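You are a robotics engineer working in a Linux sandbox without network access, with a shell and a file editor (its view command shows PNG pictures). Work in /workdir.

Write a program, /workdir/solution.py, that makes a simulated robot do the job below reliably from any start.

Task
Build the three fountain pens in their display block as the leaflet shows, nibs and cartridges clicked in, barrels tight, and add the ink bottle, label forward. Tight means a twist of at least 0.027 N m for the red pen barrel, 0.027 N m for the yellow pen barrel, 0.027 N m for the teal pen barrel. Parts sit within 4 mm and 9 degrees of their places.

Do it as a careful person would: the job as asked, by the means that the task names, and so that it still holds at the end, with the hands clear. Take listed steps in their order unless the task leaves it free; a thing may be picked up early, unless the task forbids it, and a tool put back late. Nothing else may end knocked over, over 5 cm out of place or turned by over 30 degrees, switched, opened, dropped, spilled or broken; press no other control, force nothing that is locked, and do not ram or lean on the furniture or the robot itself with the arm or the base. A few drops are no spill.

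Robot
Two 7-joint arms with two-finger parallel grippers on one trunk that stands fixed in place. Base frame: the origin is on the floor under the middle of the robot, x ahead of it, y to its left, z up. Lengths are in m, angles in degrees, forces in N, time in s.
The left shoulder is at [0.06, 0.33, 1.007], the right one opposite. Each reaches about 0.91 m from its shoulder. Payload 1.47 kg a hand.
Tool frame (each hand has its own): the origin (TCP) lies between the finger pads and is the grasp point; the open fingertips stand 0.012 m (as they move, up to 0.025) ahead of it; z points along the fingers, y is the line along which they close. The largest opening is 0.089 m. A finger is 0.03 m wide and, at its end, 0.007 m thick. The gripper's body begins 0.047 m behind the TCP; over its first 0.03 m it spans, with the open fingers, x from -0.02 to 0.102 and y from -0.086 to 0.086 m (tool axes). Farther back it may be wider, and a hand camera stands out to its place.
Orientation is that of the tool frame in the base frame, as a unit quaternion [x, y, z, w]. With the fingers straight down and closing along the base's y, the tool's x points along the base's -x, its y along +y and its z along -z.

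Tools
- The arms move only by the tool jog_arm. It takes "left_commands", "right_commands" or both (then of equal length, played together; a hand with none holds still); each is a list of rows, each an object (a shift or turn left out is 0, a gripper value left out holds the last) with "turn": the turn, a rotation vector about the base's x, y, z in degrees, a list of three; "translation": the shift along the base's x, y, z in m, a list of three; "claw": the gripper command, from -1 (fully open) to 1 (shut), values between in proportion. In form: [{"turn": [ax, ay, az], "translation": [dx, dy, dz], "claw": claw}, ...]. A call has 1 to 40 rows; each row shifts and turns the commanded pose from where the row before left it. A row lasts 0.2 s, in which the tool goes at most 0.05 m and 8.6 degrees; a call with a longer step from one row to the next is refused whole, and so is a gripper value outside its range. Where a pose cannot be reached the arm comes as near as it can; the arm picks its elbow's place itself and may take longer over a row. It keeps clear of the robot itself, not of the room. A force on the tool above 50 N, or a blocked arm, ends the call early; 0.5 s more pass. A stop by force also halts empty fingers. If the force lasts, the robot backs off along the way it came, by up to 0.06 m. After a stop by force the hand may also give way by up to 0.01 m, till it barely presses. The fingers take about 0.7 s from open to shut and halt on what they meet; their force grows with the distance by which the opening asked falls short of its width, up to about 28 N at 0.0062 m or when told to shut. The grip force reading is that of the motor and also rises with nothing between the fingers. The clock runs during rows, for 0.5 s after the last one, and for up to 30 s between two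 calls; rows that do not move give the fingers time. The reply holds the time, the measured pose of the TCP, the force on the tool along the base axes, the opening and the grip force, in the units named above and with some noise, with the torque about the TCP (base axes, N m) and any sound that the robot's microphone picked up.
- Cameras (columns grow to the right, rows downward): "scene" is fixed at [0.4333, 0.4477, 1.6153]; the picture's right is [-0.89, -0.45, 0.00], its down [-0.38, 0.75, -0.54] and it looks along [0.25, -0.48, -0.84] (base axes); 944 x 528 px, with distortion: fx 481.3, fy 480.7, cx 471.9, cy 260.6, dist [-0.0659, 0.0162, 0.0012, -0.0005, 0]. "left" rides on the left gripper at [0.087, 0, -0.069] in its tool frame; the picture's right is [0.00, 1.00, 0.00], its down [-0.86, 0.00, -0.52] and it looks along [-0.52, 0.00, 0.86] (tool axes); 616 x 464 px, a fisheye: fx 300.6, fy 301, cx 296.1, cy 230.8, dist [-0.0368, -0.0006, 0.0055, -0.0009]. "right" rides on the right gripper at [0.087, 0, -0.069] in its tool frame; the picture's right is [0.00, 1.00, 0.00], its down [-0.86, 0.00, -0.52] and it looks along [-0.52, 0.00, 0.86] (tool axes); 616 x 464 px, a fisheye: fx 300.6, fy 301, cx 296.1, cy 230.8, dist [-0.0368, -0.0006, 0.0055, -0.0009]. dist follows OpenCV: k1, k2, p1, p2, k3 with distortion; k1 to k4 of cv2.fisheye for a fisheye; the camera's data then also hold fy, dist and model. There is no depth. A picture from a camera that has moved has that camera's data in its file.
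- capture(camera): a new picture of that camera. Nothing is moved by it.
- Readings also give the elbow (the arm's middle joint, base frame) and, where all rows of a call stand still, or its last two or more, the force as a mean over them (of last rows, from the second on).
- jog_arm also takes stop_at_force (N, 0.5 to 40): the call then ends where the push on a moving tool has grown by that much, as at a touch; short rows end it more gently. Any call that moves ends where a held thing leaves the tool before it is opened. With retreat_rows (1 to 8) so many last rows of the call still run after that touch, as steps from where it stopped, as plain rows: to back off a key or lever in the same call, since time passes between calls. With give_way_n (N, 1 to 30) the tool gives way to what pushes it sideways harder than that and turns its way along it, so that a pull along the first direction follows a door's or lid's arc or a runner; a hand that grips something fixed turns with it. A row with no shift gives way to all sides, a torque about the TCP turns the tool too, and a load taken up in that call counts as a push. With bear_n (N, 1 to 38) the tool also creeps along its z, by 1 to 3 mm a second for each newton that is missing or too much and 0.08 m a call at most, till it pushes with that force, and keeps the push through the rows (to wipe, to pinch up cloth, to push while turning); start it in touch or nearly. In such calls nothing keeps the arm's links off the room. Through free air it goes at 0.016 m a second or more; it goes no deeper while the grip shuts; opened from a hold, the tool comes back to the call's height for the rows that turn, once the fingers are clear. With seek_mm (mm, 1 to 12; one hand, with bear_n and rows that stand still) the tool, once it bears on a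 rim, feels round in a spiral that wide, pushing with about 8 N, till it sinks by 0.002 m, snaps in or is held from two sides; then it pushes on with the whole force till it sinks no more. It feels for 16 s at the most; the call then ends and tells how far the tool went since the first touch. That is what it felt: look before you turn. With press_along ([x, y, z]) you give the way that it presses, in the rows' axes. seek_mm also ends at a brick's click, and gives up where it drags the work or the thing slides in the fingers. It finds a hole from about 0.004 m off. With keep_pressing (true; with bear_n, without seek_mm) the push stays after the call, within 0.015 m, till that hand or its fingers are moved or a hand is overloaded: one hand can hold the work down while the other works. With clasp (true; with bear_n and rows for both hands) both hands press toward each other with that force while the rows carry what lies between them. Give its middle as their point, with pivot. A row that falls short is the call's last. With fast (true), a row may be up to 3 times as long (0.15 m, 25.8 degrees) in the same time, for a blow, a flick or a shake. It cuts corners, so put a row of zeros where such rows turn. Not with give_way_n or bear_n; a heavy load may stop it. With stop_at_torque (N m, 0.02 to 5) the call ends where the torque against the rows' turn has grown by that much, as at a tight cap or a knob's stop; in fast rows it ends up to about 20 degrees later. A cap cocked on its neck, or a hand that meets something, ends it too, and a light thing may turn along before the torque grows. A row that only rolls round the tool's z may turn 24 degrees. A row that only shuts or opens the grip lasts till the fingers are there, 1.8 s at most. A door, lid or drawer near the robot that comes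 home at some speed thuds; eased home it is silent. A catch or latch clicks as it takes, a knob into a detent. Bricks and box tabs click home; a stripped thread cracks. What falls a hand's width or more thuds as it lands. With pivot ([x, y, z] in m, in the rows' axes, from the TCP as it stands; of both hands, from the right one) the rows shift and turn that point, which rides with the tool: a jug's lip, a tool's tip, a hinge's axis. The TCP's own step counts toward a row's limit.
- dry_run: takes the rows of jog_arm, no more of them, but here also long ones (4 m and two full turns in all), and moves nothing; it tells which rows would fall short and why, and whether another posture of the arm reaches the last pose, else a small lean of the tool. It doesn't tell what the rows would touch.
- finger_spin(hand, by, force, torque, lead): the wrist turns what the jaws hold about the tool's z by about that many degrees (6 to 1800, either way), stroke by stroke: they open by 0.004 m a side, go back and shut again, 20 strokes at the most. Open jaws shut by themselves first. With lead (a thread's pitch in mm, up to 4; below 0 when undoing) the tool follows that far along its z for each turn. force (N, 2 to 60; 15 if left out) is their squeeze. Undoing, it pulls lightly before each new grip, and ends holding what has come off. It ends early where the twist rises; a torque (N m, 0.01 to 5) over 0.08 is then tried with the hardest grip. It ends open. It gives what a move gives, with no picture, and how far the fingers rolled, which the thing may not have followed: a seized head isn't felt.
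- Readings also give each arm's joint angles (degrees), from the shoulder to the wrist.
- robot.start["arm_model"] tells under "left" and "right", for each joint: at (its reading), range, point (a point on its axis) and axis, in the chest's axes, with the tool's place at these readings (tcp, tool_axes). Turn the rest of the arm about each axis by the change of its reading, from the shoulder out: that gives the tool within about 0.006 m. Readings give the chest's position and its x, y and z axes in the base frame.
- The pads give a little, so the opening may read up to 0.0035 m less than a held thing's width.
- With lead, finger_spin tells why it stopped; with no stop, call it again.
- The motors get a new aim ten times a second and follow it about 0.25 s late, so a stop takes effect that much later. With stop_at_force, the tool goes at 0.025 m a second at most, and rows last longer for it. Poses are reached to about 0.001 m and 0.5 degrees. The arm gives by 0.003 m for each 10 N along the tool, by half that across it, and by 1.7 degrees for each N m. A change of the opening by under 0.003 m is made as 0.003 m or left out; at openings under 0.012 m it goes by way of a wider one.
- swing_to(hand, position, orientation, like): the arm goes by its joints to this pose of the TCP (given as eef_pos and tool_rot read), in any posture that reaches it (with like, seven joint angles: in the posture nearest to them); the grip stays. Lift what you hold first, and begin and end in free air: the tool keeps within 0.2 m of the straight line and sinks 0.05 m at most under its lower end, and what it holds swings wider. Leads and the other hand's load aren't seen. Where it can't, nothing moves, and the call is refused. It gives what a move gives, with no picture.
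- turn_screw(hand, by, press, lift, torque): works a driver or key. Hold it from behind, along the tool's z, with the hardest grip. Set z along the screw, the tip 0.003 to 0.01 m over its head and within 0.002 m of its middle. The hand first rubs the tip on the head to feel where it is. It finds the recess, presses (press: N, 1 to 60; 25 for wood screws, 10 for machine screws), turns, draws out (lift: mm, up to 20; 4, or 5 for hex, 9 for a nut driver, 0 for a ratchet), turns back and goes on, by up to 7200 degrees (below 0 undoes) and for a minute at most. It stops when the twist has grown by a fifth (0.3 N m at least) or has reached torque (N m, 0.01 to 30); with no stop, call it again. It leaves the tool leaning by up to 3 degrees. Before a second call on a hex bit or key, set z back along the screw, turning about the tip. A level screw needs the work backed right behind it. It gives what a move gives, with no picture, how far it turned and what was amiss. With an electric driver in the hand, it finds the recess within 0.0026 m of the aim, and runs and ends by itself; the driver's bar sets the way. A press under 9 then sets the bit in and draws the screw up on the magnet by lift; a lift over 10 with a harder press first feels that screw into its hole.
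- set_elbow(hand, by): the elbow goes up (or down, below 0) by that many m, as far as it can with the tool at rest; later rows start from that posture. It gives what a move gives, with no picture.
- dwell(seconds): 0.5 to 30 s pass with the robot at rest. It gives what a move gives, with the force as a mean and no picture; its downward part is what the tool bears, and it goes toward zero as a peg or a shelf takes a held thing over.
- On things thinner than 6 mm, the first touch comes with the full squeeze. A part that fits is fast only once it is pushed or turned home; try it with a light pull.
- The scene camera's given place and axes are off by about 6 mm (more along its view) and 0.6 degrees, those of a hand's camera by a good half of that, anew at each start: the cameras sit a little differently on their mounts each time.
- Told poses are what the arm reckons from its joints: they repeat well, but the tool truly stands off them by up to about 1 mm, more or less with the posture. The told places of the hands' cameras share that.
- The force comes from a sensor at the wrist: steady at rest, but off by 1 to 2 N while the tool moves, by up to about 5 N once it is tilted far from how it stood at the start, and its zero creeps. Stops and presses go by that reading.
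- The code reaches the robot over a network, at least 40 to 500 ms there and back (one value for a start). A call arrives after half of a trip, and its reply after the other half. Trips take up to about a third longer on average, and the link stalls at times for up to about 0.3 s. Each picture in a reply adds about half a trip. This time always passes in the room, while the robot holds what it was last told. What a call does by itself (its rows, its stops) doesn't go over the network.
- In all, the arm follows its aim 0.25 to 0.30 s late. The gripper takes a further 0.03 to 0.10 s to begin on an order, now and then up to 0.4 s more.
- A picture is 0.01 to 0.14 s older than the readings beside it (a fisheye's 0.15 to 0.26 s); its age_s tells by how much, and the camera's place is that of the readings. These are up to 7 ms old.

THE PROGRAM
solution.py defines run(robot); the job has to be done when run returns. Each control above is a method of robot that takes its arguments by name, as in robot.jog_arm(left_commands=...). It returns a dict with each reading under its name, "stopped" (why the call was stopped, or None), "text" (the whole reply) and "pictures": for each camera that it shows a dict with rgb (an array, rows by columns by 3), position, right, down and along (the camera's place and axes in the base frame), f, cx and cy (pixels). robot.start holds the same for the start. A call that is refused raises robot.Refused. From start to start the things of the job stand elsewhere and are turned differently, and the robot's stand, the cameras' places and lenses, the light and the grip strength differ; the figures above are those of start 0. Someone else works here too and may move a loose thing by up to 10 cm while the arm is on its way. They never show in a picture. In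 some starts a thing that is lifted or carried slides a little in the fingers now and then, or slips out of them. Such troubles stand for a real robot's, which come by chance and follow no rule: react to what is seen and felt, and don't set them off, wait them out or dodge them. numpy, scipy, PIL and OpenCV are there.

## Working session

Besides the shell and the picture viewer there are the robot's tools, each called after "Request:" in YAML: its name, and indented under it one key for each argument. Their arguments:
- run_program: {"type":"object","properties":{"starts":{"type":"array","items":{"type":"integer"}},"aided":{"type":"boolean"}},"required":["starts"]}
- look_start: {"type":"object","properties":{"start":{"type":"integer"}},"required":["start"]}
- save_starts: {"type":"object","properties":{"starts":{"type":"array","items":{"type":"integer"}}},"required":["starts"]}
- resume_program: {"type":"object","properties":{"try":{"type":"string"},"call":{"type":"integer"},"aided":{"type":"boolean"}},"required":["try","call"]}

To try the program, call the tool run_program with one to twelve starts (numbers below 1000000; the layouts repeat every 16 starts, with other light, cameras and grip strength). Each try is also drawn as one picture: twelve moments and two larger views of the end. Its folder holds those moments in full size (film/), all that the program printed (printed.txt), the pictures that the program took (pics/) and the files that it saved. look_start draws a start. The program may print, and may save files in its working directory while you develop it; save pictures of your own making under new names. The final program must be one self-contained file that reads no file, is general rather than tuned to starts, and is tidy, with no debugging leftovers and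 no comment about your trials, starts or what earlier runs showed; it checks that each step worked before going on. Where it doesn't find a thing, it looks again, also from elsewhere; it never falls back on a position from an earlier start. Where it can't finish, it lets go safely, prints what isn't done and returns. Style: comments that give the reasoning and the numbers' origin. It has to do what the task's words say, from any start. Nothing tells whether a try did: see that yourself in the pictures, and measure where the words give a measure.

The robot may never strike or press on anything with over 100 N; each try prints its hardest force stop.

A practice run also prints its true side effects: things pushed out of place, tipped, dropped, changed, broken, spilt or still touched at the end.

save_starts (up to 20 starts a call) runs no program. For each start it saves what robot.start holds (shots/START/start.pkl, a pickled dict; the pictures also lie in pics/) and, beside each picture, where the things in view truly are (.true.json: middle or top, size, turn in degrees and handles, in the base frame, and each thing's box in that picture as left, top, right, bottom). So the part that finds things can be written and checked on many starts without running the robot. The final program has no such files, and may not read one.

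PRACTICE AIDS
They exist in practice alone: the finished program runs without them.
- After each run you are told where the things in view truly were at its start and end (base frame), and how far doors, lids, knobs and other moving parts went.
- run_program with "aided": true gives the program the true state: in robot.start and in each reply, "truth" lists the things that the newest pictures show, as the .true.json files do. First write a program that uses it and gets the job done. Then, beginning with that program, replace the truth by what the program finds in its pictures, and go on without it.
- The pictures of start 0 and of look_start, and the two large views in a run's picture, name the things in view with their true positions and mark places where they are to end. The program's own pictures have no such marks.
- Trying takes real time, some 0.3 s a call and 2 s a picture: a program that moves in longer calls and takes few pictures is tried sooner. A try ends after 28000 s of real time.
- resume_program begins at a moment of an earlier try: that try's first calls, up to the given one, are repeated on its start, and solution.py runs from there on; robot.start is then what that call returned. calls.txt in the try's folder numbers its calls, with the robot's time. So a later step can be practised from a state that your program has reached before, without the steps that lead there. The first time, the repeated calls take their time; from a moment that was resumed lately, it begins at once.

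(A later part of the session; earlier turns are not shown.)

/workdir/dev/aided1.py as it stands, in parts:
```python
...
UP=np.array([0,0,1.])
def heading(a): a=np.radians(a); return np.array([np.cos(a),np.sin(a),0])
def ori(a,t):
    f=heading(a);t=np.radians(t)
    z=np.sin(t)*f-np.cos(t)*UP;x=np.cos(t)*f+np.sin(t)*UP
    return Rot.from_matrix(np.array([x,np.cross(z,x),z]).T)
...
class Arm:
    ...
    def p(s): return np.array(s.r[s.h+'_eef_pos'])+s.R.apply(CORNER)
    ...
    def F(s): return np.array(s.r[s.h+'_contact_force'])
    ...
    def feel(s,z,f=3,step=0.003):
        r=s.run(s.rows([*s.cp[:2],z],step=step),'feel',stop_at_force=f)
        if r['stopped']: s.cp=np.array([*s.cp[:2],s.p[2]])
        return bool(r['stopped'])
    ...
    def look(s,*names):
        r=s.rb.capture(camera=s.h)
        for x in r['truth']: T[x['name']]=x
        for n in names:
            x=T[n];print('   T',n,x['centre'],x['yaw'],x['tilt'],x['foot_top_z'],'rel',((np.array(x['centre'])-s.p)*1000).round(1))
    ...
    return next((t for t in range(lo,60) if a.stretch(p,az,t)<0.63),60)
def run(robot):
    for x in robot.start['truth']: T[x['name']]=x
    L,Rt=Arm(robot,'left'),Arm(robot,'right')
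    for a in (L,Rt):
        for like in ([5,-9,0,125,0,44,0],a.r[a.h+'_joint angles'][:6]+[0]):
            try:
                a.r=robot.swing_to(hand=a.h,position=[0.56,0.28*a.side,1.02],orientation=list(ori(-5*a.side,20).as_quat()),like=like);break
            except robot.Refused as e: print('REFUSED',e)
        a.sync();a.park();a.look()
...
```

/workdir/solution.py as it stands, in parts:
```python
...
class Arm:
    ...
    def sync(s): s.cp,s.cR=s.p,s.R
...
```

View /tmp/m1.png

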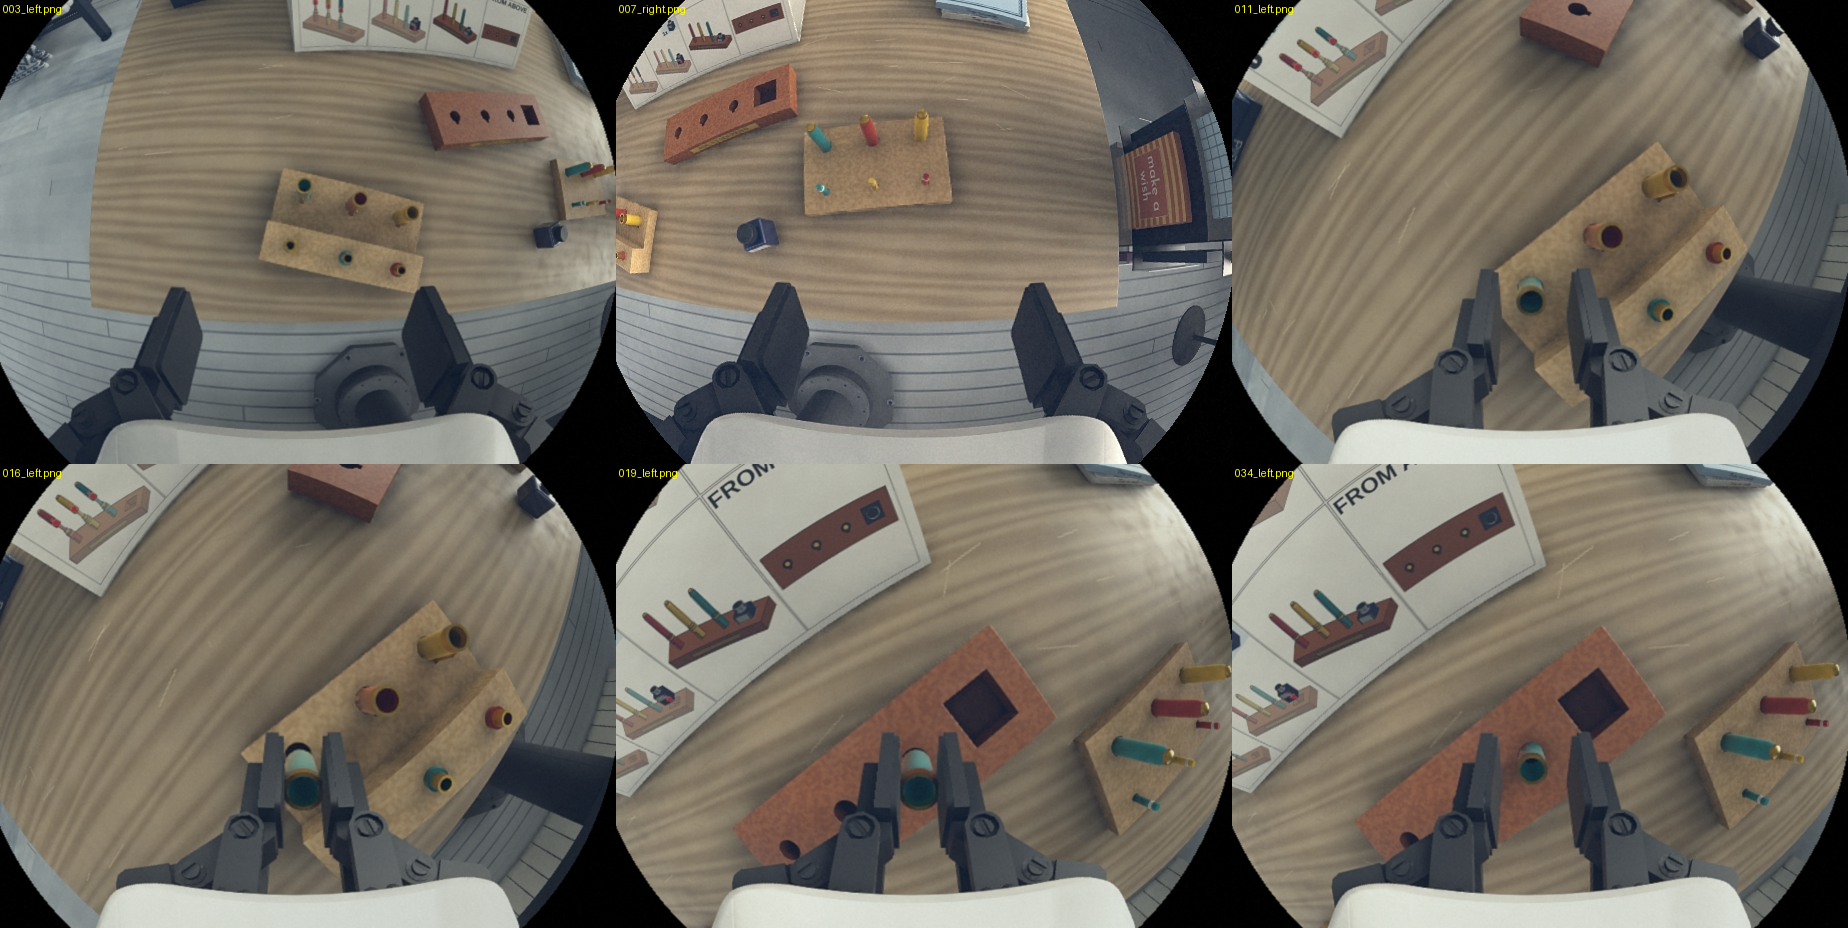

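View /tmp/m2.png

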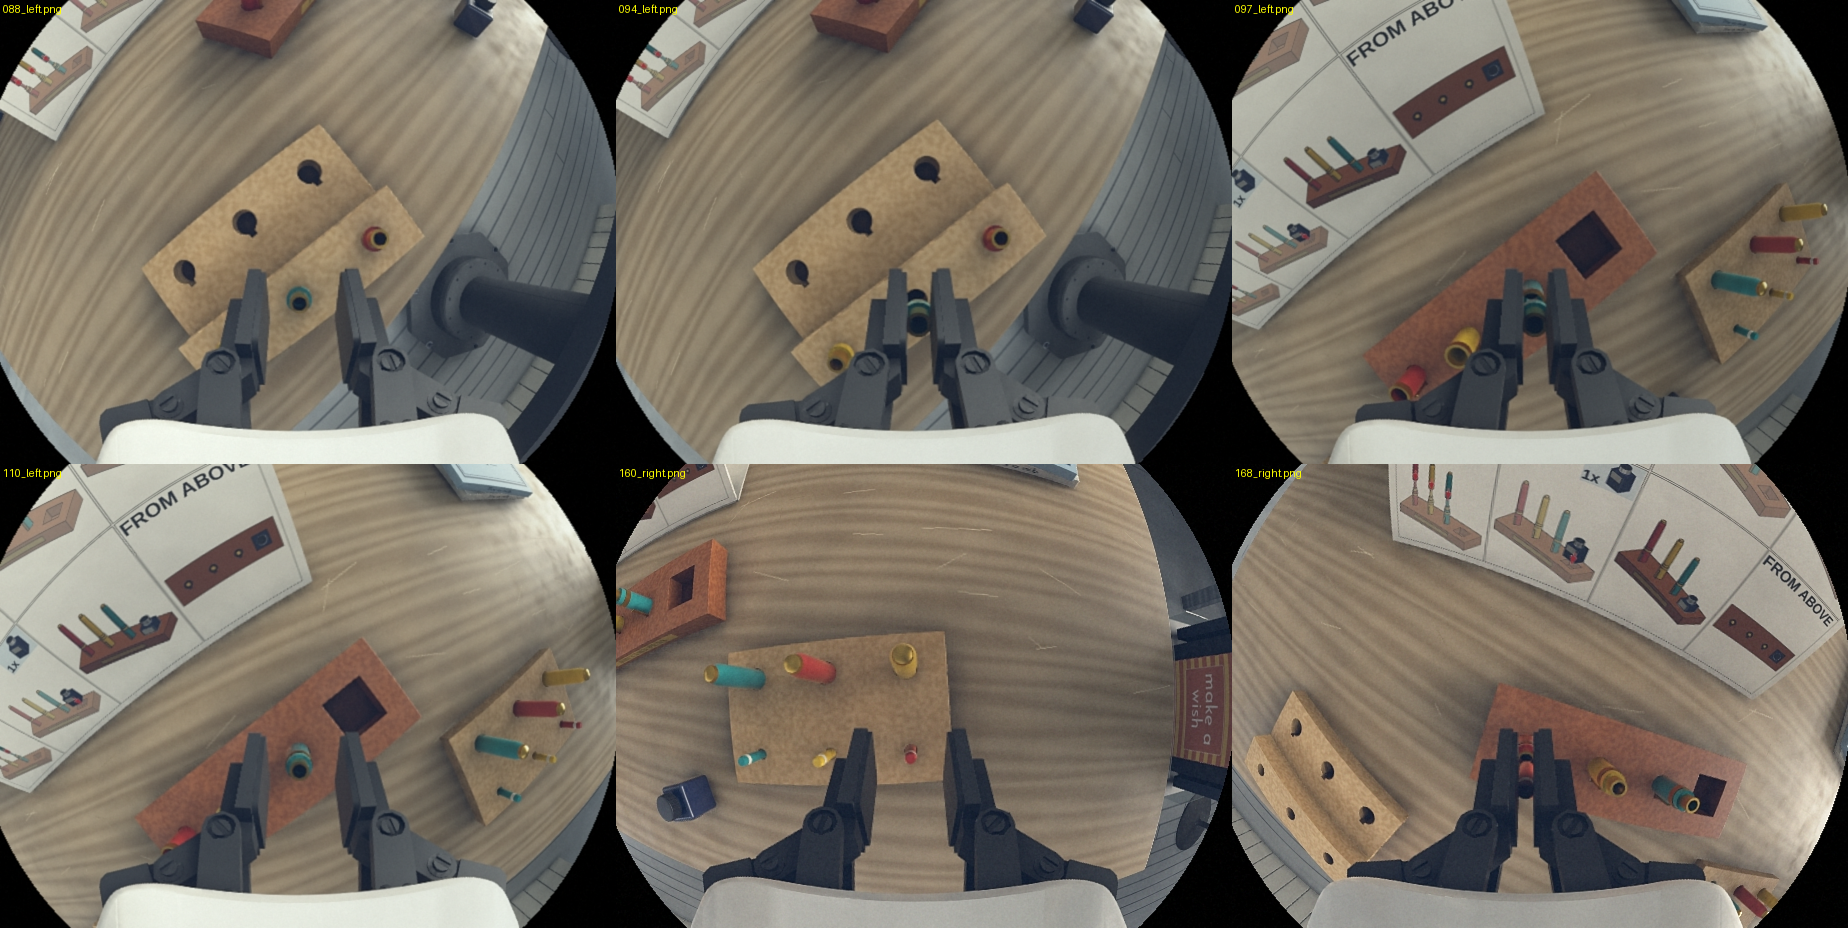

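```bash
cd /workdir; sed -n 160,175p runs/015_start1/calls.txt | cut -c1-200; cut -c1-220 runs/007_start12/printed.txt | head -70
```

```text
160 205.8 s jog_arm
161 207.0 s jog_arm
162 208.4 s jog_arm
163 209.6 s jog_arm
164 211.0 s jog_arm
165 212.3 s jog_arm
166 213.7 s jog_arm
167 214.9 s jog_arm
168 216.3 s jog_arm
169 217.5 s jog_arm
170 218.9 s jog_arm
171 220.1 s jog_arm
172 221.6 s jog_arm
173 222.8 s jog_arm
174 224.2 s jog_arm
175 225.4 s jog_arm
goto [0.659 0.074 0.895] r t 99.5 p [0.6586, 0.075, 0.8945] z [ 0.478  0.314 -0.82 ] F [-0.2, 0.2, -0.3] M [-0.03, -0.05, -0.03] g 0.0072 28.0 q [32 35  2 96 -5 14  4]  real 3.4
goto [0.659 0.074 0.84 ] r t 101.2 p [0.6593, 0.0754, 0.8846] z [ 0.478  0.314 -0.82 ] F [-0.4, -0.1, 0.9] M [-0.03, -0.06, -0.03] g 0.0072 28.0 q [32 36  2 96 -5 13  4] ["stopped in row 5 (right hand): the force on the 
  truth red ink cartridge [0.659, 0.075, 0.848] -69.0 1 [0.824, 0.872]
  truth red nib unit [0.659, 0.074, 0.808] -92.0 1 [0.786, 0.829]
goto [0.6584 0.0748 0.8806] r t 102.6 p [0.6583, 0.075, 0.8837] z [ 0.482  0.315 -0.818] F [0.0, 0.1, 3.8] M [-0.07, -0.04, -0.03] g 0.0072 27.6 q [32 36  2 97 -5 13  4]  real 1.7
goto [0.6576 0.0742 0.8766] r t 103.9 p [0.6569, 0.074, 0.8792] z [ 0.482  0.315 -0.818] F [0.8, 0.5, 3.0] M [-0.05, 0.01, -0.01] g 0.0072 28.4 q [32 36  2 97 -5 12  4]  real 2.4
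goto [0.6567 0.0737 0.8726] r t 105.1 p [0.6567, 0.0742, 0.8779] z [ 0.483  0.317 -0.816] F [0.2, 0.1, 6.1] M [-0.03, -0.03, 0.0] g 0.0072 27.6 q [32 36  2 98 -5 11  4]  real 1.6
goto [0.6559 0.0731 0.8686] r t 106.3 p [0.6565, 0.0738, 0.877] z [ 0.488  0.319 -0.813] F [0.1, -0.3, 8.9] M [0.03, -0.04, 0.02] g 0.0072 28.3 q [32 36  2 98 -5 11  4]  real 1.4
goto [0.655  0.0725 0.8646] r t 107.6 p [0.6561, 0.0739, 0.8762] z [ 0.49   0.322 -0.81 ] F [0.7, -0.1, 11.4] M [0.02, -0.04, 0.03] g 0.0072 27.8 q [33 36  1 98 -5 10  4]  real 1.5
  truth red ink cartridge [0.657, 0.074, 0.84] -69.0 1 [0.816, 0.864]
  truth red nib unit [0.657, 0.074, 0.807] -92.0 2 [0.785, 0.829]
goto [0.6593 0.0754 0.8762] r t 109.2 p [0.6587, 0.0748, 0.8765] z [ 0.478  0.316 -0.82 ] F [-0.1, -0.1, 1.2] M [0.0, -0.04, -0.02] g 0.0072 28.0 q [32 36  2 97 -5 12  4]  real 2.0
grip r t 110.3 p [0.6586, 0.0748, 0.8763] z [ 0.478  0.314 -0.82 ] F [-0.4, -0.1, -0.3] M [-0.01, -0.08, -0.02] g 0.0299 0.1 q [32 36  2 97 -5 12  4]  real 1.4
goto [0.659 0.074 0.93 ] r t 111.4 p [0.658, 0.074, 0.9304] z [ 0.477  0.314 -0.821] F [0.0, 0.4, -0.3] M [-0.06, -0.02, -0.03] g 0.0299 0.0 q [32 31  3 95 -4 19  3]  real 0.6
  truth red ink cartridge [0.659, 0.074, 0.841] -69.0 0 [0.817, 0.865]
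  truth red nib unit [0.659, 0.074, 0.808] -92.0 0 [0.786, 0.829]
goto [ 0.736 -0.299  0.9  ] r t 115.2 p [0.7351, -0.2975, 0.9007] z [ 0.571  0.    -0.821] F [0.1, 0.5, 0.0] M [-0.09, 0.0, -0.04] g 0.04 0.1 q [  9  26  -6 109   2  10   2]  real 3.1
goto [ 0.736 -0.299  0.822] r t 117.2 p [0.7358, -0.2989, 0.8226] z [ 0.571  0.001 -0.821] F [-0.2, -0.3, -0.4] M [0.01, -0.07, 0.02] g 0.04 0.0 q [  7  35  -4 109   3   1   1]  real 1.2
grip r t 118.6 p [0.7358, -0.2994, 0.8225] z [ 0.571  0.001 -0.821] F [0.0, -0.2, -0.4] M [-0.01, -0.02, 0.01] g 0.0157 28.0 q [  7  35  -4 109   3   1   1]  real 1.3
goto [ 0.736 -0.299  0.95 ] r t 120.1 p [0.7349, -0.2995, 0.95] z [ 0.569  0.001 -0.823] F [-0.1, -0.1, 0.4] M [-0.02, 0.02, 0.01] g 0.0157 27.6 q [  9  22  -7 107   2  17   2]  real 2.7
  truth red pen barrel [0.735, -0.3, 0.913] -103.0 1 [0.873, 0.953]
goto [0.659 0.074 0.95 ] r t 123.7 p [0.6592, 0.0722, 0.9504] z [ 0.478  0.316 -0.819] F [-0.2, 0.0, -0.4] M [-0.03, -0.05, -0.02] g 0.0157 28.0 q [30 30  5 94 -6 21  4]  real 6.8
  truth red pen barrel [0.659, 0.072, 0.913] -70.0 1 [0.873, 0.953]
  truth red ink cartridge [0.659, 0.074, 0.841] -69.0 0 [0.817, 0.865]
goto [0.659 0.074 0.88 ] r t 127.4 p [0.6591, 0.0719, 0.9063] z [ 0.478  0.316 -0.819] F [-0.2, -0.1, 0.9] M [-0.01, -0.05, 0.0] g 0.0157 27.9 q [30 33  4 96 -7 16  5] ["stopped in row 14 (right hand): the force on the t
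  truth red pen barrel [0.659, 0.072, 0.869] -70.0 1 [0.829, 0.909]
  truth red nib unit [0.659, 0.074, 0.808] -91.0 0 [0.786, 0.829]
```

```bash
cd /workdir; grep -n -E "^14[0-5] " runs/015_start1/calls.txt
python3 - <<'E'
s=open('dev/aided1.py').read()
head=s[:s.index('def run(robot):')]
open('dev/head.py','w').write(head)
E
cat > dev/exp1.py <<'E'
def run(robot):
    a=Arm(robot,'right');a.look('red nib unit','red ink cartridge')
    rng=np.random.default_rng(1);c=a.cp[:2].copy();R0=a.cR;az=29.87;f=heading(az);res=[]
    for trial in range(15):
        S=trial%5;ang=rng.uniform(0,6.28);o=0.0007*np.array([np.cos(ang),np.sin(ang)])
        print('--- trial',trial,'S',S,o*1000)
        a.run(a.rows([*a.cp[:2],0.861],step=0.005)+a.rows([*(c+o),0.861],R0)+[{}],'above')
        a.feel(0.846,2.5,0.002)
        z0=a.p[2]
        if z0<0.849 or z0>0.855: res.append((S,'direct' if z0<0.849 else 'rim'));continue
        p0=a.p.copy();c0=a.cp.copy()
        if S==0:
            for k in range(3):
                a.go2=a.run(a.rows(a.cp-0.003*UP-0.0006*f,step=0.002),'push')
                if a.p[2]<0.849: break
        elif S in(1,2,4):
            r={1:0.0015,2:0.003,4:0.002}[S];d=0.0015 if S==4 else 0.004
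            b=c0-d*UP-0.2*d*f
            rows=a.rows(b,step=0.002)
            for k in range(1,25):
                rr=r*min(1,k/6,(24-k)/4);rows+=a.rows(b+rr*heading(k*30))
            a.run(rows,'circle')
        else:
            b=c0-0.004*UP-0.0008*f;rows=a.rows(b,step=0.002)
            for k in (8,-8,8,-8,0): rows+=a.rows(b,ori(az+k,32))+[{}]
            a.run(rows,'twist')
        a.look('red nib unit','red ink cartridge')
        res.append((S,round(z0,4),round(a.p[2],4),a.F[2]))
    for r in res: print(r)
E
cat dev/head.py dev/exp1.py > solution.py
```

```text
140:140 178.5 s capture
141:141 181.8 s jog_arm
142:142 181.9 s capture
143:143 182.8 s jog_arm
144:144 185.0 s jog_arm
145:145 186.2 s jog_arm
```

Request:
resume_program:
  try: "015_start1"
  call: 143
  aided: true

```text
start 1: the program ran to its end; ended at 280 s after 50 calls; force stops 0; side effects: wj pen red ink is still touched; picture: runs/016_start1/film.png
truly, at the start (base frame, m): pen display block middle [0.791, -0.009, 0.756], turned -78.0 degrees; red pen cap middle [0.643, 0.234, 0.775], turned -103.0 degrees; yellow pen cap middle [0.63, 0.176, 0.775], turned -103.0 degrees; teal pen cap middle [0.657, 0.292, 0.775], turned -103.0 degrees; square ink bottle middle [0.607, -0.105, 0.77], turned -72.0 degrees; red nib unit middle [0.57, 0.19, 0.785], turned -103.0 degrees; red ink cartridge middle [0.671, -0.316, 0.769], turned -85.0 degrees; red pen barrel middle [0.725, -0.251, 0.785], turned -85.0 degrees; yellow nib unit middle [0.597, 0.306, 0.785], turned -103.0 degrees; yellow ink cartridge middle [0.666, -0.256, 0.769], turned -85.0 degrees; yellow pen barrel middle [0.731, -0.311, 0.785], turned -85.0 degrees; teal nib unit middle [0.583, 0.248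, 0.785], turned -103.0 degrees; teal ink cartridge middle [0.661, -0.196, 0.769], turned -85.0 degrees; teal pen barrel middle [0.72, -0.191, 0.785], turned -85.0 degrees; pen parts rack middle [0.696, -0.254, 0.75], turned -85.0 degrees
truly, at the end (base frame, m): pen display block middle [0.791, -0.009, 0.756], turned -78.0 degrees; red pen cap middle [0.772, 0.08, 0.789], turned -72.0 degrees; yellow pen cap middle [0.783, 0.02, 0.781], turned -75.0 degrees; teal pen cap middle [0.796, -0.038, 0.781], turned -73.0 degrees; square ink bottle middle [0.607, -0.105, 0.77], turned -72.0 degrees; red nib unit middle [0.773, 0.081, 0.816], turned -73.0 degrees; red ink cartridge middle [0.773, 0.081, 0.851], turned -51.0 degrees; red pen barrel middle [0.725, -0.251, 0.785], turned -85.0 degrees; yellow nib unit middle [0.785, 0.021, 0.808], turned -77.0 degrees; yellow ink cartridge middle [0.666, -0.256, 0.769], turned -85.0 degrees; yellow pen barrel middle [0.731, -0.311, 0.785], turned -85.0 degrees; teal nib unit middle [0.797, -0.038, 0.808], turned -76.0 degrees; teal ink cartridge middle [0.661, -0.196, 0.769], turned -85.0 degrees; teal pen barrel middle [0.72, -0.191, 0.785], turned -85.0 degrees; leaflet middle [0.997, 0.103, 0.873], turned -84.0 degrees; pen parts rack middle [0.615, 0.241, 0.765], turned -103.0 degrees
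 1 [-0.6803 -0.165 ]
above r 254.8 p [0.7725 0.08   0.8602] e [-0.2  0.8 -0.8] F [ 0.2 -0.2 -0.1] M [-0.01  0.05  0.  ] g 0.0072 27.4 q [28 60  5 52 -6 37  3]   2.0s
feel r 256.6 p [0.7729 0.0801 0.8541] e [0.2 0.9 8.1] F [0.4 0.  1.1] M [-0.08  0.08 -0.01] g 0.0072 27.6 q [28 60  5 52 -6 36  3] STOP  2.1s
circle r 262.6 p [0.7719 0.0796 0.8505] e [-0.1  0.8  0.4] F [ 0.1 -0.2 -0.1] M [-0.03  0.03 -0.01] g 0.0072 27.7 q [28 60  5 53 -6 35  3]   7.3s
   T red nib unit [0.772, 0.08, 0.811] -74.0 2 [0.79, 0.833] rel [  0.1   0.4 -39.5]
   T red ink cartridge [0.771, 0.08, 0.847] -51.0 0 [0.823, 0.871] rel [-0.9  0.4 -3.5]
--- trial 12 S 2 [-0.3355  0.6143]
above r 264.4 p [0.7728 0.081  0.8614] e [-0.3  1.   0.4] F [ 0.   0.  -0.1] M [-0.03  0.02 -0.01] g 0.0072 27.7 q [28 60  5 51 -6 37  3]   2.5s
feel r 266.6 p [0.7731 0.081  0.8467] e [0.  1.  0.7] F [ 0.3 -0.4  1.1] M [0.01 0.05 0.03] g 0.0072 28.4 q [28 61  5 52 -6 35  3]   2.6s
--- trial 13 S 3 [ 0.1657 -0.6801]
above r 268.2 p [0.7733 0.08   0.8612] e [-0.3  1.3  0.2] F [0.2 0.  0. ] M [-0.04  0.06  0.  ] g 0.0072 27.9 q [28 60  5 51 -6 37  3]   2.3s
feel r 270.4 p [0.7736 0.0803 0.8467] e [0.  1.6 0.7] F [ 0.1 -0.1  1.6] M [-0.03  0.05  0.  ] g 0.0072 28.6 q [28 61  5 52 -6 35  3]   2.3s
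--- trial 14 S 4 [-0.229   0.6615]
above r 272.1 p [0.7724 0.0809 0.8607] e [-0.8  0.8 -0.3] F [ 0.4 -0.1  0.2] M [-0.03  0.1   0.01] g 0.0072 27.9 q [28 60  5 52 -6 37  3]   2.1s
feel r 273.9 p [0.773  0.081  0.8548] e [-0.2  0.9  8.8] F [ 0.5 -0.3  0.9] M [-0.05  0.08  0.01] g 0.0072 27.5 q [28 60  5 51 -6 36  3] STOP  2.4s
circle r 279.6 p [0.7724 0.0809 0.8543] e [-0.5  1.   1. ] F [ 0.4 -0.4  3.1] M [-0.07  0.06  0.  ] g 0.0072 28.0 q [28 60  5 52 -6 36  3]   7.7s
   T red nib unit [0.773, 0.081, 0.816] -73.0 1 [0.794, 0.837] rel [  0.6   0.1 -38.3]
   T red ink cartridge [0.773, 0.081, 0.851] -51.0 1 [0.827, 0.875] rel [ 0.6  0.1 -3.3]
(0, np.float64(0.8521), np.float64(0.8462), np.float64(3.8))
(1, np.float64(0.8546), np.float64(0.8506), np.float64(0.2))
(2, np.float64(0.8544), np.float64(0.8505), np.float64(0.0))
(3, 'direct')
(4, np.float64(0.8545), np.float64(0.8529), np.float64(0.3))
(0, np.float64(0.8544), np.float64(0.8488), np.float64(0.3))
(1, 'direct')
(2, np.float64(0.8545), np.float64(0.8505), np.float64(0.2))
(3, 'direct')
(4, 'direct')
(0, 'direct')
(1, np.float64(0.8541), np.float64(0.8505), np.float64(-0.1))
(2, 'direct')
(3, 'direct')
(4, np.float64(0.8548), np.float64(0.8543), np.float64(3.1))
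```

```bash
cd /workdir; cut -c1-190 runs/016_start1/printed.txt | head -64
```

```text
   T red nib unit [0.773, 0.079, 0.808] -79.0 0 [0.786, 0.829] rel [ -0.4  -0.4 -53.3]
   T red ink cartridge [0.773, 0.079, 0.857] -57.0 0 [0.833, 0.881] rel [-0.4 -0.4 -4.3]
--- trial 0 S 0 [-0.6982 -0.0508]
above r 184.1 p [0.7722 0.0789 0.861 ] e [-0.5 -0.5  0. ] F [ 0.3 -0.3  0.3] M [0.01 0.07 0.03] g 0.0072 27.8 q [27 59  5 52 -6 36  3]   2.5s
feel r 186.3 p [0.7727 0.0794 0.8521] e [0.  0.  6.1] F [ 0.4 -0.4  1.3] M [0.03 0.1  0.05] g 0.0072 27.9 q [27 60  5 52 -6 36  3] STOP  4.3s
push r 187.3 p [0.7723 0.0793 0.8515] e [0.2 0.2 2.4] F [ 0.3 -0.5  3.6] M [0.04 0.09 0.05] g 0.0072 28.1 q [27 60  5 53 -6 35  3]   2.9s
push r 188.3 p [0.7721 0.0795 0.8503] e [0.5 0.7 4.2] F [ 0.3 -0.6  5.1] M [0.05 0.08 0.05] g 0.0072 27.9 q [27 60  5 53 -6 35  3]   1.4s
push r 189.3 p [0.7716 0.0791 0.8462] e [0.5 0.6 3.1] F [ 0.3 -0.5  3.8] M [0.05 0.06 0.04] g 0.0072 28.2 q [27 60  5 54 -6 34  3]   1.5s
   T red nib unit [0.772, 0.079, 0.807] -79.0 1 [0.786, 0.829] rel [  0.4  -0.1 -39.2]
   T red ink cartridge [0.772, 0.079, 0.842] -57.0 0 [0.818, 0.866] rel [ 0.4 -0.1 -4.2]
--- trial 1 S 1 [ 0.6657 -0.2164]
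above r 191.3 p [0.7735 0.0795 0.8609] e [-0.6  0.3 -0.1] F [ 0.2 -0.4  0.1] M [0.03 0.07 0.03] g 0.0072 28.1 q [27 60  5 51 -6 37  3]   3.0s
feel r 193.2 p [0.7736 0.0799 0.8546] e [-0.5  0.7  8.6] F [ 0.1 -0.5  0.9] M [0.03 0.08 0.04] g 0.0072 28.0 q [27 60  5 51 -6 36  3] STOP  3.0s
circle r 199.2 p [0.7725 0.0796 0.8506] e [-0.9  0.8  0. ] F [ 0.5 -0.2  0.2] M [0.   0.11 0.03] g 0.0072 28.2 q [27 60  5 52 -6 35  3]   8.0s
   T red nib unit [0.773, 0.079, 0.812] -76.0 1 [0.79, 0.833] rel [  0.5  -0.6 -38.6]
   T red ink cartridge [0.773, 0.079, 0.847] -56.0 0 [0.823, 0.871] rel [ 0.5 -0.6 -3.6]
--- trial 2 S 2 [0.4322 0.5506]
above r 201.0 p [0.7731 0.08   0.8611] e [-0.7  0.   0.1] F [ 0.3 -0.5  0.1] M [0.04 0.07 0.05] g 0.0072 27.7 q [27 60  5 51 -6 37  3]   2.8s
feel r 202.9 p [0.7739 0.0804 0.8544] e [0.1 0.4 8.4] F [ 0.4 -0.3  1. ] M [-0.03  0.08  0.02] g 0.0072 27.8 q [28 61  5 51 -6 36  3] STOP  2.2s
circle r 209.0 p [0.7729 0.0799 0.8505] e [-0.2  0.3  0.1] F [ 0.2 -0.5  0. ] M [0.04 0.06 0.04] g 0.0072 27.9 q [27 60  5 52 -6 36  3]   7.4s
   T red nib unit [0.773, 0.08, 0.811] -75.0 1 [0.79, 0.833] rel [  0.1   0.1 -39.5]
   T red ink cartridge [0.773, 0.079, 0.847] -56.0 0 [0.823, 0.871] rel [ 0.1 -0.9 -3.5]
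--- trial 3 S 3 [ 0.6632 -0.224 ]
above r 210.7 p [0.7735 0.0801 0.8608] e [-0.6  0.9 -0.2] F [ 0.2 -0.4  0. ] M [0.02 0.06 0.03] g 0.0072 28.0 q [27 60  5 51 -6 37  3]   2.7s
feel r 213.1 p [0.7739 0.0798 0.8465] e [-0.2  0.6  0.5] F [ 0.4 -0.5  2.2] M [0.01 0.12 0.05] g 0.0072 28.0 q [27 61  5 52 -6 35  3]   3.3s
--- trial 4 S 4 [-0.2645  0.6481]
above r 214.8 p [0.7729 0.0805 0.8611] e [-0.2  0.4  0.1] F [ 0.2 -0.3  0.2] M [0.   0.06 0.02] g 0.0072 28.0 q [28 60  5 51 -6 37  3]   1.9s
feel r 216.6 p [0.7734 0.0805 0.8545] e [0.3 0.4 8.5] F [ 0.5 -0.5  1.1] M [0.   0.1  0.03] g 0.0072 27.6 q [28 60  5 51 -6 36  3] STOP  2.1s
circle r 222.3 p [0.7728 0.0803 0.8529] e [-0.1  0.4 -0.1] F [ 0.2 -0.7  0.3] M [0.05 0.07 0.05] g 0.0072 27.8 q [28 60  5 52 -6 36  3]   6.8s
   T red nib unit [0.773, 0.08, 0.814] -74.0 0 [0.792, 0.836] rel [  0.2  -0.3 -38.9]
   T red ink cartridge [0.773, 0.08, 0.849] -56.0 0 [0.825, 0.873] rel [ 0.2 -0.3 -3.9]
--- trial 5 S 0 [-0.6199  0.3252]
above r 223.8 p [0.7726 0.0803 0.8611] e [-0.2  0.6  0.1] F [ 0.2 -0.3  0.1] M [0.01 0.06 0.02] g 0.0072 27.9 q [28 60  5 52 -6 37  3]   1.9s
feel r 225.6 p [0.7723 0.0802 0.8544] e [-0.5  0.5  8.4] F [ 0.4 -0.4  0.1] M [0.03 0.08 0.04] g 0.0072 27.7 q [28 60  5 52 -6 36  3] STOP  2.0s
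push r 226.7 p [0.7716 0.08   0.8511] e [-0.7  0.6 -0.3] F [ 0.4 -0.4  0.3] M [0.04 0.1  0.04] g 0.0072 27.5 q [28 60  5 53 -6 35  3]   1.2s
push r 227.7 p [0.7719 0.0797 0.8488] e [0.2 0.6 0.4] F [ 0.3 -0.3  0.3] M [0.03 0.09 0.04] g 0.0072 27.8 q [28 60  5 53 -6 35  3]   1.4s
   T red nib unit [0.772, 0.079, 0.81] -74.0 0 [0.788, 0.832] rel [  0.1  -0.7 -38.8]
   T red ink cartridge [0.772, 0.08, 0.845] -55.0 0 [0.821, 0.869] rel [ 0.1  0.3 -3.8]
--- trial 6 S 1 [ 0.3267 -0.6191]
above r 229.5 p [0.773  0.0795 0.8612] e [-0.7  0.7  0.2] F [ 0.2 -0.2  0.3] M [-0.01  0.07  0.01] g 0.0072 28.2 q [27 60  5 52 -6 37  3]   3.5s
feel r 231.7 p [0.773  0.0801 0.8462] e [-0.7  1.3  0.2] F [0.1 0.  1. ] M [-0.02  0.05  0.  ] g 0.0072 27.9 q [28 61  5 52 -6 35  3]   5.3s
--- trial 7 S 2 [-0.5886  0.3788]
above r 233.3 p [0.7722 0.0807 0.8605] e [-0.6  0.9 -0.5] F [ 0.3 -0.2  0.2] M [0.   0.08 0.01] g 0.0072 27.6 q [28 60  5 52 -6 37  3]   3.7s
feel r 235.2 p [0.7726 0.0808 0.8545] e [-0.2  1.   8.5] F [ 0.3 -0.3  1.2] M [-0.02  0.08  0.01] g 0.0072 28.3 q [28 60  5 52 -6 36  3] STOP  4.3s
circle r 241.3 p [0.7717 0.0798 0.8505] e [-0.4  0.4  0. ] F [ 0.1 -0.4  0.2] M [0.02 0.06 0.02] g 0.0072 27.6 q [28 60  5 53 -6 35  3]   9.4s
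   T red nib unit [0.772, 0.079, 0.811] -75.0 2 [0.79, 0.833] rel [  0.3  -0.8 -39.5]
   T red ink cartridge [0.772, 0.079, 0.847] -53.0 0 [0.823, 0.871] rel [ 0.3 -0.8 -3.5]
--- trial 8 S 3 [-0.6667 -0.2134]
above r 243.1 p [0.7723 0.0804 0.8607] e [-0.4  1.2 -0.3] F [ 0.  -0.4  0.3] M [0.02 0.05 0.02] g 0.0072 28.5 q [28 60  5 52 -6 37  3]   2.3s
feel r 245.4 p [0.7725 0.0806 0.8464] e [-0.2  1.4  0.4] F [0.5 0.  1.9] M [-0.03  0.09  0.01] g 0.0072 27.6 q [28 60  5 52 -6 35  3]   2.7s
--- trial 9 S 4 [0.6895 0.1205]
above r 247.1 p [0.7742 0.0807 0.8611] e [0.1 1.2 0.1] F [ 0.2 -0.1  0.2] M [-0.01  0.06  0.  ] g 0.0072 27.7 q [28 60  5 51 -6 37  3]   2.0s
feel r 249.3 p [0.7732 0.0805 0.8464] e [-0.8  0.9  0.4] F [0.4 0.1 2.1] M [-0.02  0.1   0.02] g 0.0072 27.2 q [28 61  5 52 -6 35  3]   2.9s
--- trial 10 S 0 [ 0.0138 -0.6999]
above r 250.9 p [0.7728 0.0789 0.8608] e [-0.6  0.2 -0.2] F [ 0.2 -0.1  0.1] M [0.   0.06 0.  ] g 0.0072 28.2 q [27 60  5 52 -6 37  3]   2.4s
feel r 253.1 p [0.7734 0.0794 0.8467] e [-0.   0.7  0.7] F [0.2 0.2 2.1] M [-0.06  0.1  -0.01] g 0.0072 27.9 q [27 61  5 52 -6 35  3]   2.5s
--- trial 11 S 1 [-0.6803 -0.165 ]
above r 254.8 p [0.7725 0.08   0.8602] e [-0.2  0.8 -0.8] F [ 0.2 -0.2 -0.1] M [-0.01  0.05  0.  ] g 0.0072 27.4 q [28 60  5 52 -6 37  3]   2.0s
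feel r 256.6 p [0.7729 0.0801 0.8541] e [0.2 0.9 8.1] F [0.4 0.  1.1] M [-0.08  0.08 -0.01] g 0.0072 27.6 q [28 60  5 52 -6 36  3] STOP  2.1s
circle r 262.6 p [0.7719 0.0796 0.8505] e [-0.1  0.8  0.4] F [ 0.1 -0.2 -0.1] M [-0.03  0.03 -0.01] g 0.0072 27.7 q [28 60  5 53 -6 35  3]   7.3s
   T red nib unit [0.772, 0.08, 0.811] -74.0 2 [0.79, 0.833] rel [  0.1   0.4 -39.5]
   T red ink cartridge [0.771, 0.08, 0.847] -51.0 0 [0.823, 0.871] rel [-0.9  0.4 -3.5]
--- trial 12 S 2 [-0.3355  0.6143]
above r 264.4 p [0.7728 0.081  0.8614] e [-0.3  1.   0.4] F [ 0.   0.  -0.1] M [-0.03  0.02 -0.01] g 0.0072 27.7 q [28 60  5 51 -6 37  3]   2.5s
```

```bash
cd /workdir; grep -n -E "^(1[0-9]|20) " runs/015_start1/calls.txt
cat > dev/exp2.py <<'E'
def run(robot):
    a=Arm(robot,'left');a.look('teal pen cap')
    rng=np.random.default_rng(2);c=np.array([0.7962,-0.0378]);R0=a.cR;az=-26.5;f=heading(az);res=[]
    for trial in range(14):
        S=trial%2;ang=rng.uniform(0,6.28);rad=(0.0008,0.0014,0.002)[trial//2%3];o=rad*np.array([np.cos(ang),np.sin(ang)])
        print('--- trial',trial,'S',S,o*1000)
        a.run(a.rows([*a.cp[:2],0.822],step=0.008)+a.rows([*(c+o),0.821],R0)+[{}],'above')
        off=a.p[:2]-c
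        a.feel(0.798,2.5,0.003)
        z0=a.p[2]
        if z0<0.7995: res.append((S,(off*1000).round(1),'direct'));continue
        p0=a.p.copy();c0=a.cp.copy()
        if S==0:
            for k in range(8):
                a.run(a.rows(a.cp-0.003*UP-0.0006*f*(a.F[2]>2),step=0.002),'push')
                if a.p[2]<0.7995 or a.F[2]>9: break
        else:
            rows=[];n=int((c0[2]-0.794)/0.0006)
            for k in range(1,n+1):
                rr=0.0004+0.0012*((k%12)/11)
                rows+=a.rows(c0-0.0006*k*UP+rr*heading(k*55)*min(1,(n-k)/4))
            a.run(rows,'helix',stop_at_force=10)
            a.sync()
        a.look('teal pen cap')
        res.append((S,(off*1000).round(1),float(round(z0,4)),float(round(a.p[2],4)),a.F))
    for r in res: print(r)
E
cat dev/head.py dev/exp2.py > solution.py
```

```text
10:10 15.0 s jog_arm
11:11 16.7 s jog_arm
12:12 17.7 s jog_arm
13:13 18.9 s jog_arm
14:14 19.0 s capture
15:15 22.4 s jog_arm
16:16 22.5 s capture
17:17 23.6 s jog_arm
18:18 25.7 s jog_arm
19:19 26.9 s jog_arm
20:20 28.1 s jog_arm
```

Request:
resume_program:
  try: "015_start1"
  call: 17
  aided: true

```text
start 1: the program ran to its end; ended at 132 s after 70 calls; force stops 0; side effects: wj pen teal cap is still touched; picture: runs/017_start1/film.png
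truly, at the start (base frame, m): pen display block middle [0.791, -0.009, 0.756], turned -78.0 degrees; red pen cap middle [0.643, 0.234, 0.775], turned -103.0 degrees; yellow pen cap middle [0.63, 0.176, 0.775], turned -103.0 degrees; teal pen cap middle [0.657, 0.292, 0.775], turned -103.0 degrees; square ink bottle middle [0.607, -0.105, 0.77], turned -72.0 degrees; red nib unit middle [0.57, 0.19, 0.785], turned -103.0 degrees; red ink cartridge middle [0.671, -0.316, 0.769], turned -85.0 degrees; red pen barrel middle [0.725, -0.251, 0.785], turned -85.0 degrees; yellow nib unit middle [0.597, 0.306, 0.785], turned -103.0 degrees; yellow ink cartridge middle [0.666, -0.256, 0.769], turned -85.0 degrees; yellow pen barrel middle [0.731, -0.311, 0.785], turned -85.0 degrees; teal nib unit middle [0.583, 0.248, 0.785], turned -103.0 degrees; teal ink cartridge middle [0.661, -0.196, 0.769], turned -85.0 degrees; teal pen barrel middle [0.72, -0.191, 0.785], turned -85.0 degrees; pen parts rack middle [0.696, -0.254, 0.75], turned -85.0 degrees
truly, at the end (base frame, m): pen display block middle [0.79, -0.009, 0.756], turned -79.0 degrees; red pen cap middle [0.643, 0.234, 0.775], turned -103.0 degrees; yellow pen cap middle [0.63, 0.176, 0.775], turned -103.0 degrees; teal pen cap middle [0.795, -0.039, 0.783], turned -74.0 degrees; square ink bottle middle [0.607, -0.105, 0.77], turned -72.0 degrees; red nib unit middle [0.57, 0.19, 0.785], turned -103.0 degrees; red ink cartridge middle [0.671, -0.316, 0.769], turned -85.0 degrees; red pen barrel middle [0.725, -0.251, 0.785], turned -85.0 degrees; yellow nib unit middle [0.597, 0.306, 0.785], turned -103.0 degrees; yellow ink cartridge middle [0.666, -0.256, 0.769], turned -85.0 degrees; yellow pen barrel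 middle [0.731, -0.311, 0.785], turned -85.0 degrees; teal nib unit middle [0.583, 0.248, 0.785], turned -103.0 degrees; teal ink cartridge middle [0.661, -0.196, 0.769], turned -85.0 degrees; teal pen barrel middle [0.72, -0.191, 0.785], turned -85.0 degrees; leaflet middle [0.997, 0.103, 0.873], turned -84.0 degrees; pen parts rack middle [0.696, -0.254, 0.75], turned -85.0 degrees
 27.7 q [ 36  65 -18  53  24  32 -11]   1.0s
push l 113.9 p [ 0.7949 -0.0387  0.8036] e [ 2.1 -0.9  9.6] F [1.2 2.9 7.7] M [ 0.18 -0.16  0.  ] g 0.0165 27.3 q [ 36  65 -18  54  25  31 -11]   1.0s
push l 114.9 p [ 0.7949 -0.0386  0.8036] e [ 2.7 -1.1 12.6] F [ 0.2  3.7 10.5] M [ 0.19 -0.06 -0.02] g 0.0165 27.8 q [ 36  65 -18  54  25  31 -11]   1.0s
   T teal pen cap [0.794, -0.039, 0.789] -75.0 1 [0.758, 0.82] rel [ -0.9  -0.4 -14.6]
--- trial 11 S 1 [1.1757 1.6179]
above l 116.9 p [ 0.7967 -0.0383  0.8213] e [-0.7 -2.1  0.3] F [-0.8  0.3  0.5] M [-0.01 -0.06  0.01] g 0.0165 28.0 q [ 35  64 -18  52  24  34 -10]   2.4s
feel l 118.5 p [ 0.7956 -0.0387  0.8127] e [-1.7 -2.5 14.7] F [-1.4  0.1  0.6] M [ 0.   -0.03  0.02] g 0.0165 28.5 q [ 35  65 -17  52  24  34 -10] STOP  2.9s
helix l 124.2 p [ 0.7974 -0.0383  0.8087] e [ 0.1 -2.2 14.6] F [-1.  -0.5  2. ] M [-0.02 -0.03  0.06] g 0.0165 27.8 q [ 35  65 -17  52  24  32 -11] STOP  5.7s
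   T teal pen cap [0.796, -0.039, 0.794] -73.0 1 [0.763, 0.826] rel [ -1.4  -0.7 -14.7]
--- trial 12 S 0 [-0.7289  0.3296]
above l 125.7 p [ 0.7961 -0.0377  0.821 ] e [ 0.7 -0.2  0. ] F [-0.8  0.1  0.5] M [ 0.02 -0.04  0.01] g 0.0165 27.8 q [ 35  64 -17  52  23  34 -11]   1.5s
feel l 127.9 p [ 0.7954 -0.0381  0.7977] e [-0.1 -0.6 -0.3] F [-0.2 -1.2  0.6] M [-0.11 -0.11  0.01] g 0.0165 27.9 q [ 35  66 -16  53  24  31 -11]   2.2s
--- trial 13 S 1 [-0.39   -0.6985]
above l 129.6 p [ 0.7958 -0.0387  0.8207] e [ 0.  -0.2 -0.3] F [-0.9  0.1  0.6] M [ 0.02 -0.06  0.02] g 0.0165 28.6 q [ 35  64 -17  52  23  34 -10]   1.5s
feel l 131.8 p [ 0.7958 -0.0384  0.7976] e [ 0.   0.1 -0.4] F [-1.   0.3  0.5] M [ 0.01 -0.08  0.02] g 0.0165 27.7 q [ 35  66 -16  52  23  32 -11]   2.1s
(0, array([0.4, 0.6]), 0.8033, 0.8033, array([-1.9,  0.5,  9.1]))
(1, array([-0.1,  1.1]), 'direct')
(0, array([ 1. , -1.3]), 0.8137, 0.8033, array([-1.9,  3.9,  9.3]))
(1, array([0.9, 0.1]), 'direct')
(0, array([-2.2, -1.7]), 0.8069, 0.8034, array([-1. ,  3. , 10.9]))
(1, array([-0.9, -2.5]), 0.8171, 0.7957, array([-1.9,  4.4,  3.2]))
(0, array([ 0.4, -1.4]), 0.8134, 0.7965, array([-2.7,  2.8,  1.6]))
(1, array([ 1.5, -2. ]), 0.8142, 0.7954, array([-2.3,  3.1,  1.9]))
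(0, array([-0.2,  0.2]), 'direct')
(1, array([-1.1, -2.2]), 0.814, 0.7954, array([-1.6,  3. ,  2.7]))
(0, array([-2.3, -2.2]), 0.8119, 0.8036, array([ 0.2,  3.7, 10.5]))
(1, array([ 0.5, -0.5]), 0.8127, 0.8087, array([-1. , -0.5,  2. ]))
(0, array([-0.1,  0.1]), 'direct')
(1, array([-0.4, -0.9]), 'direct')
```

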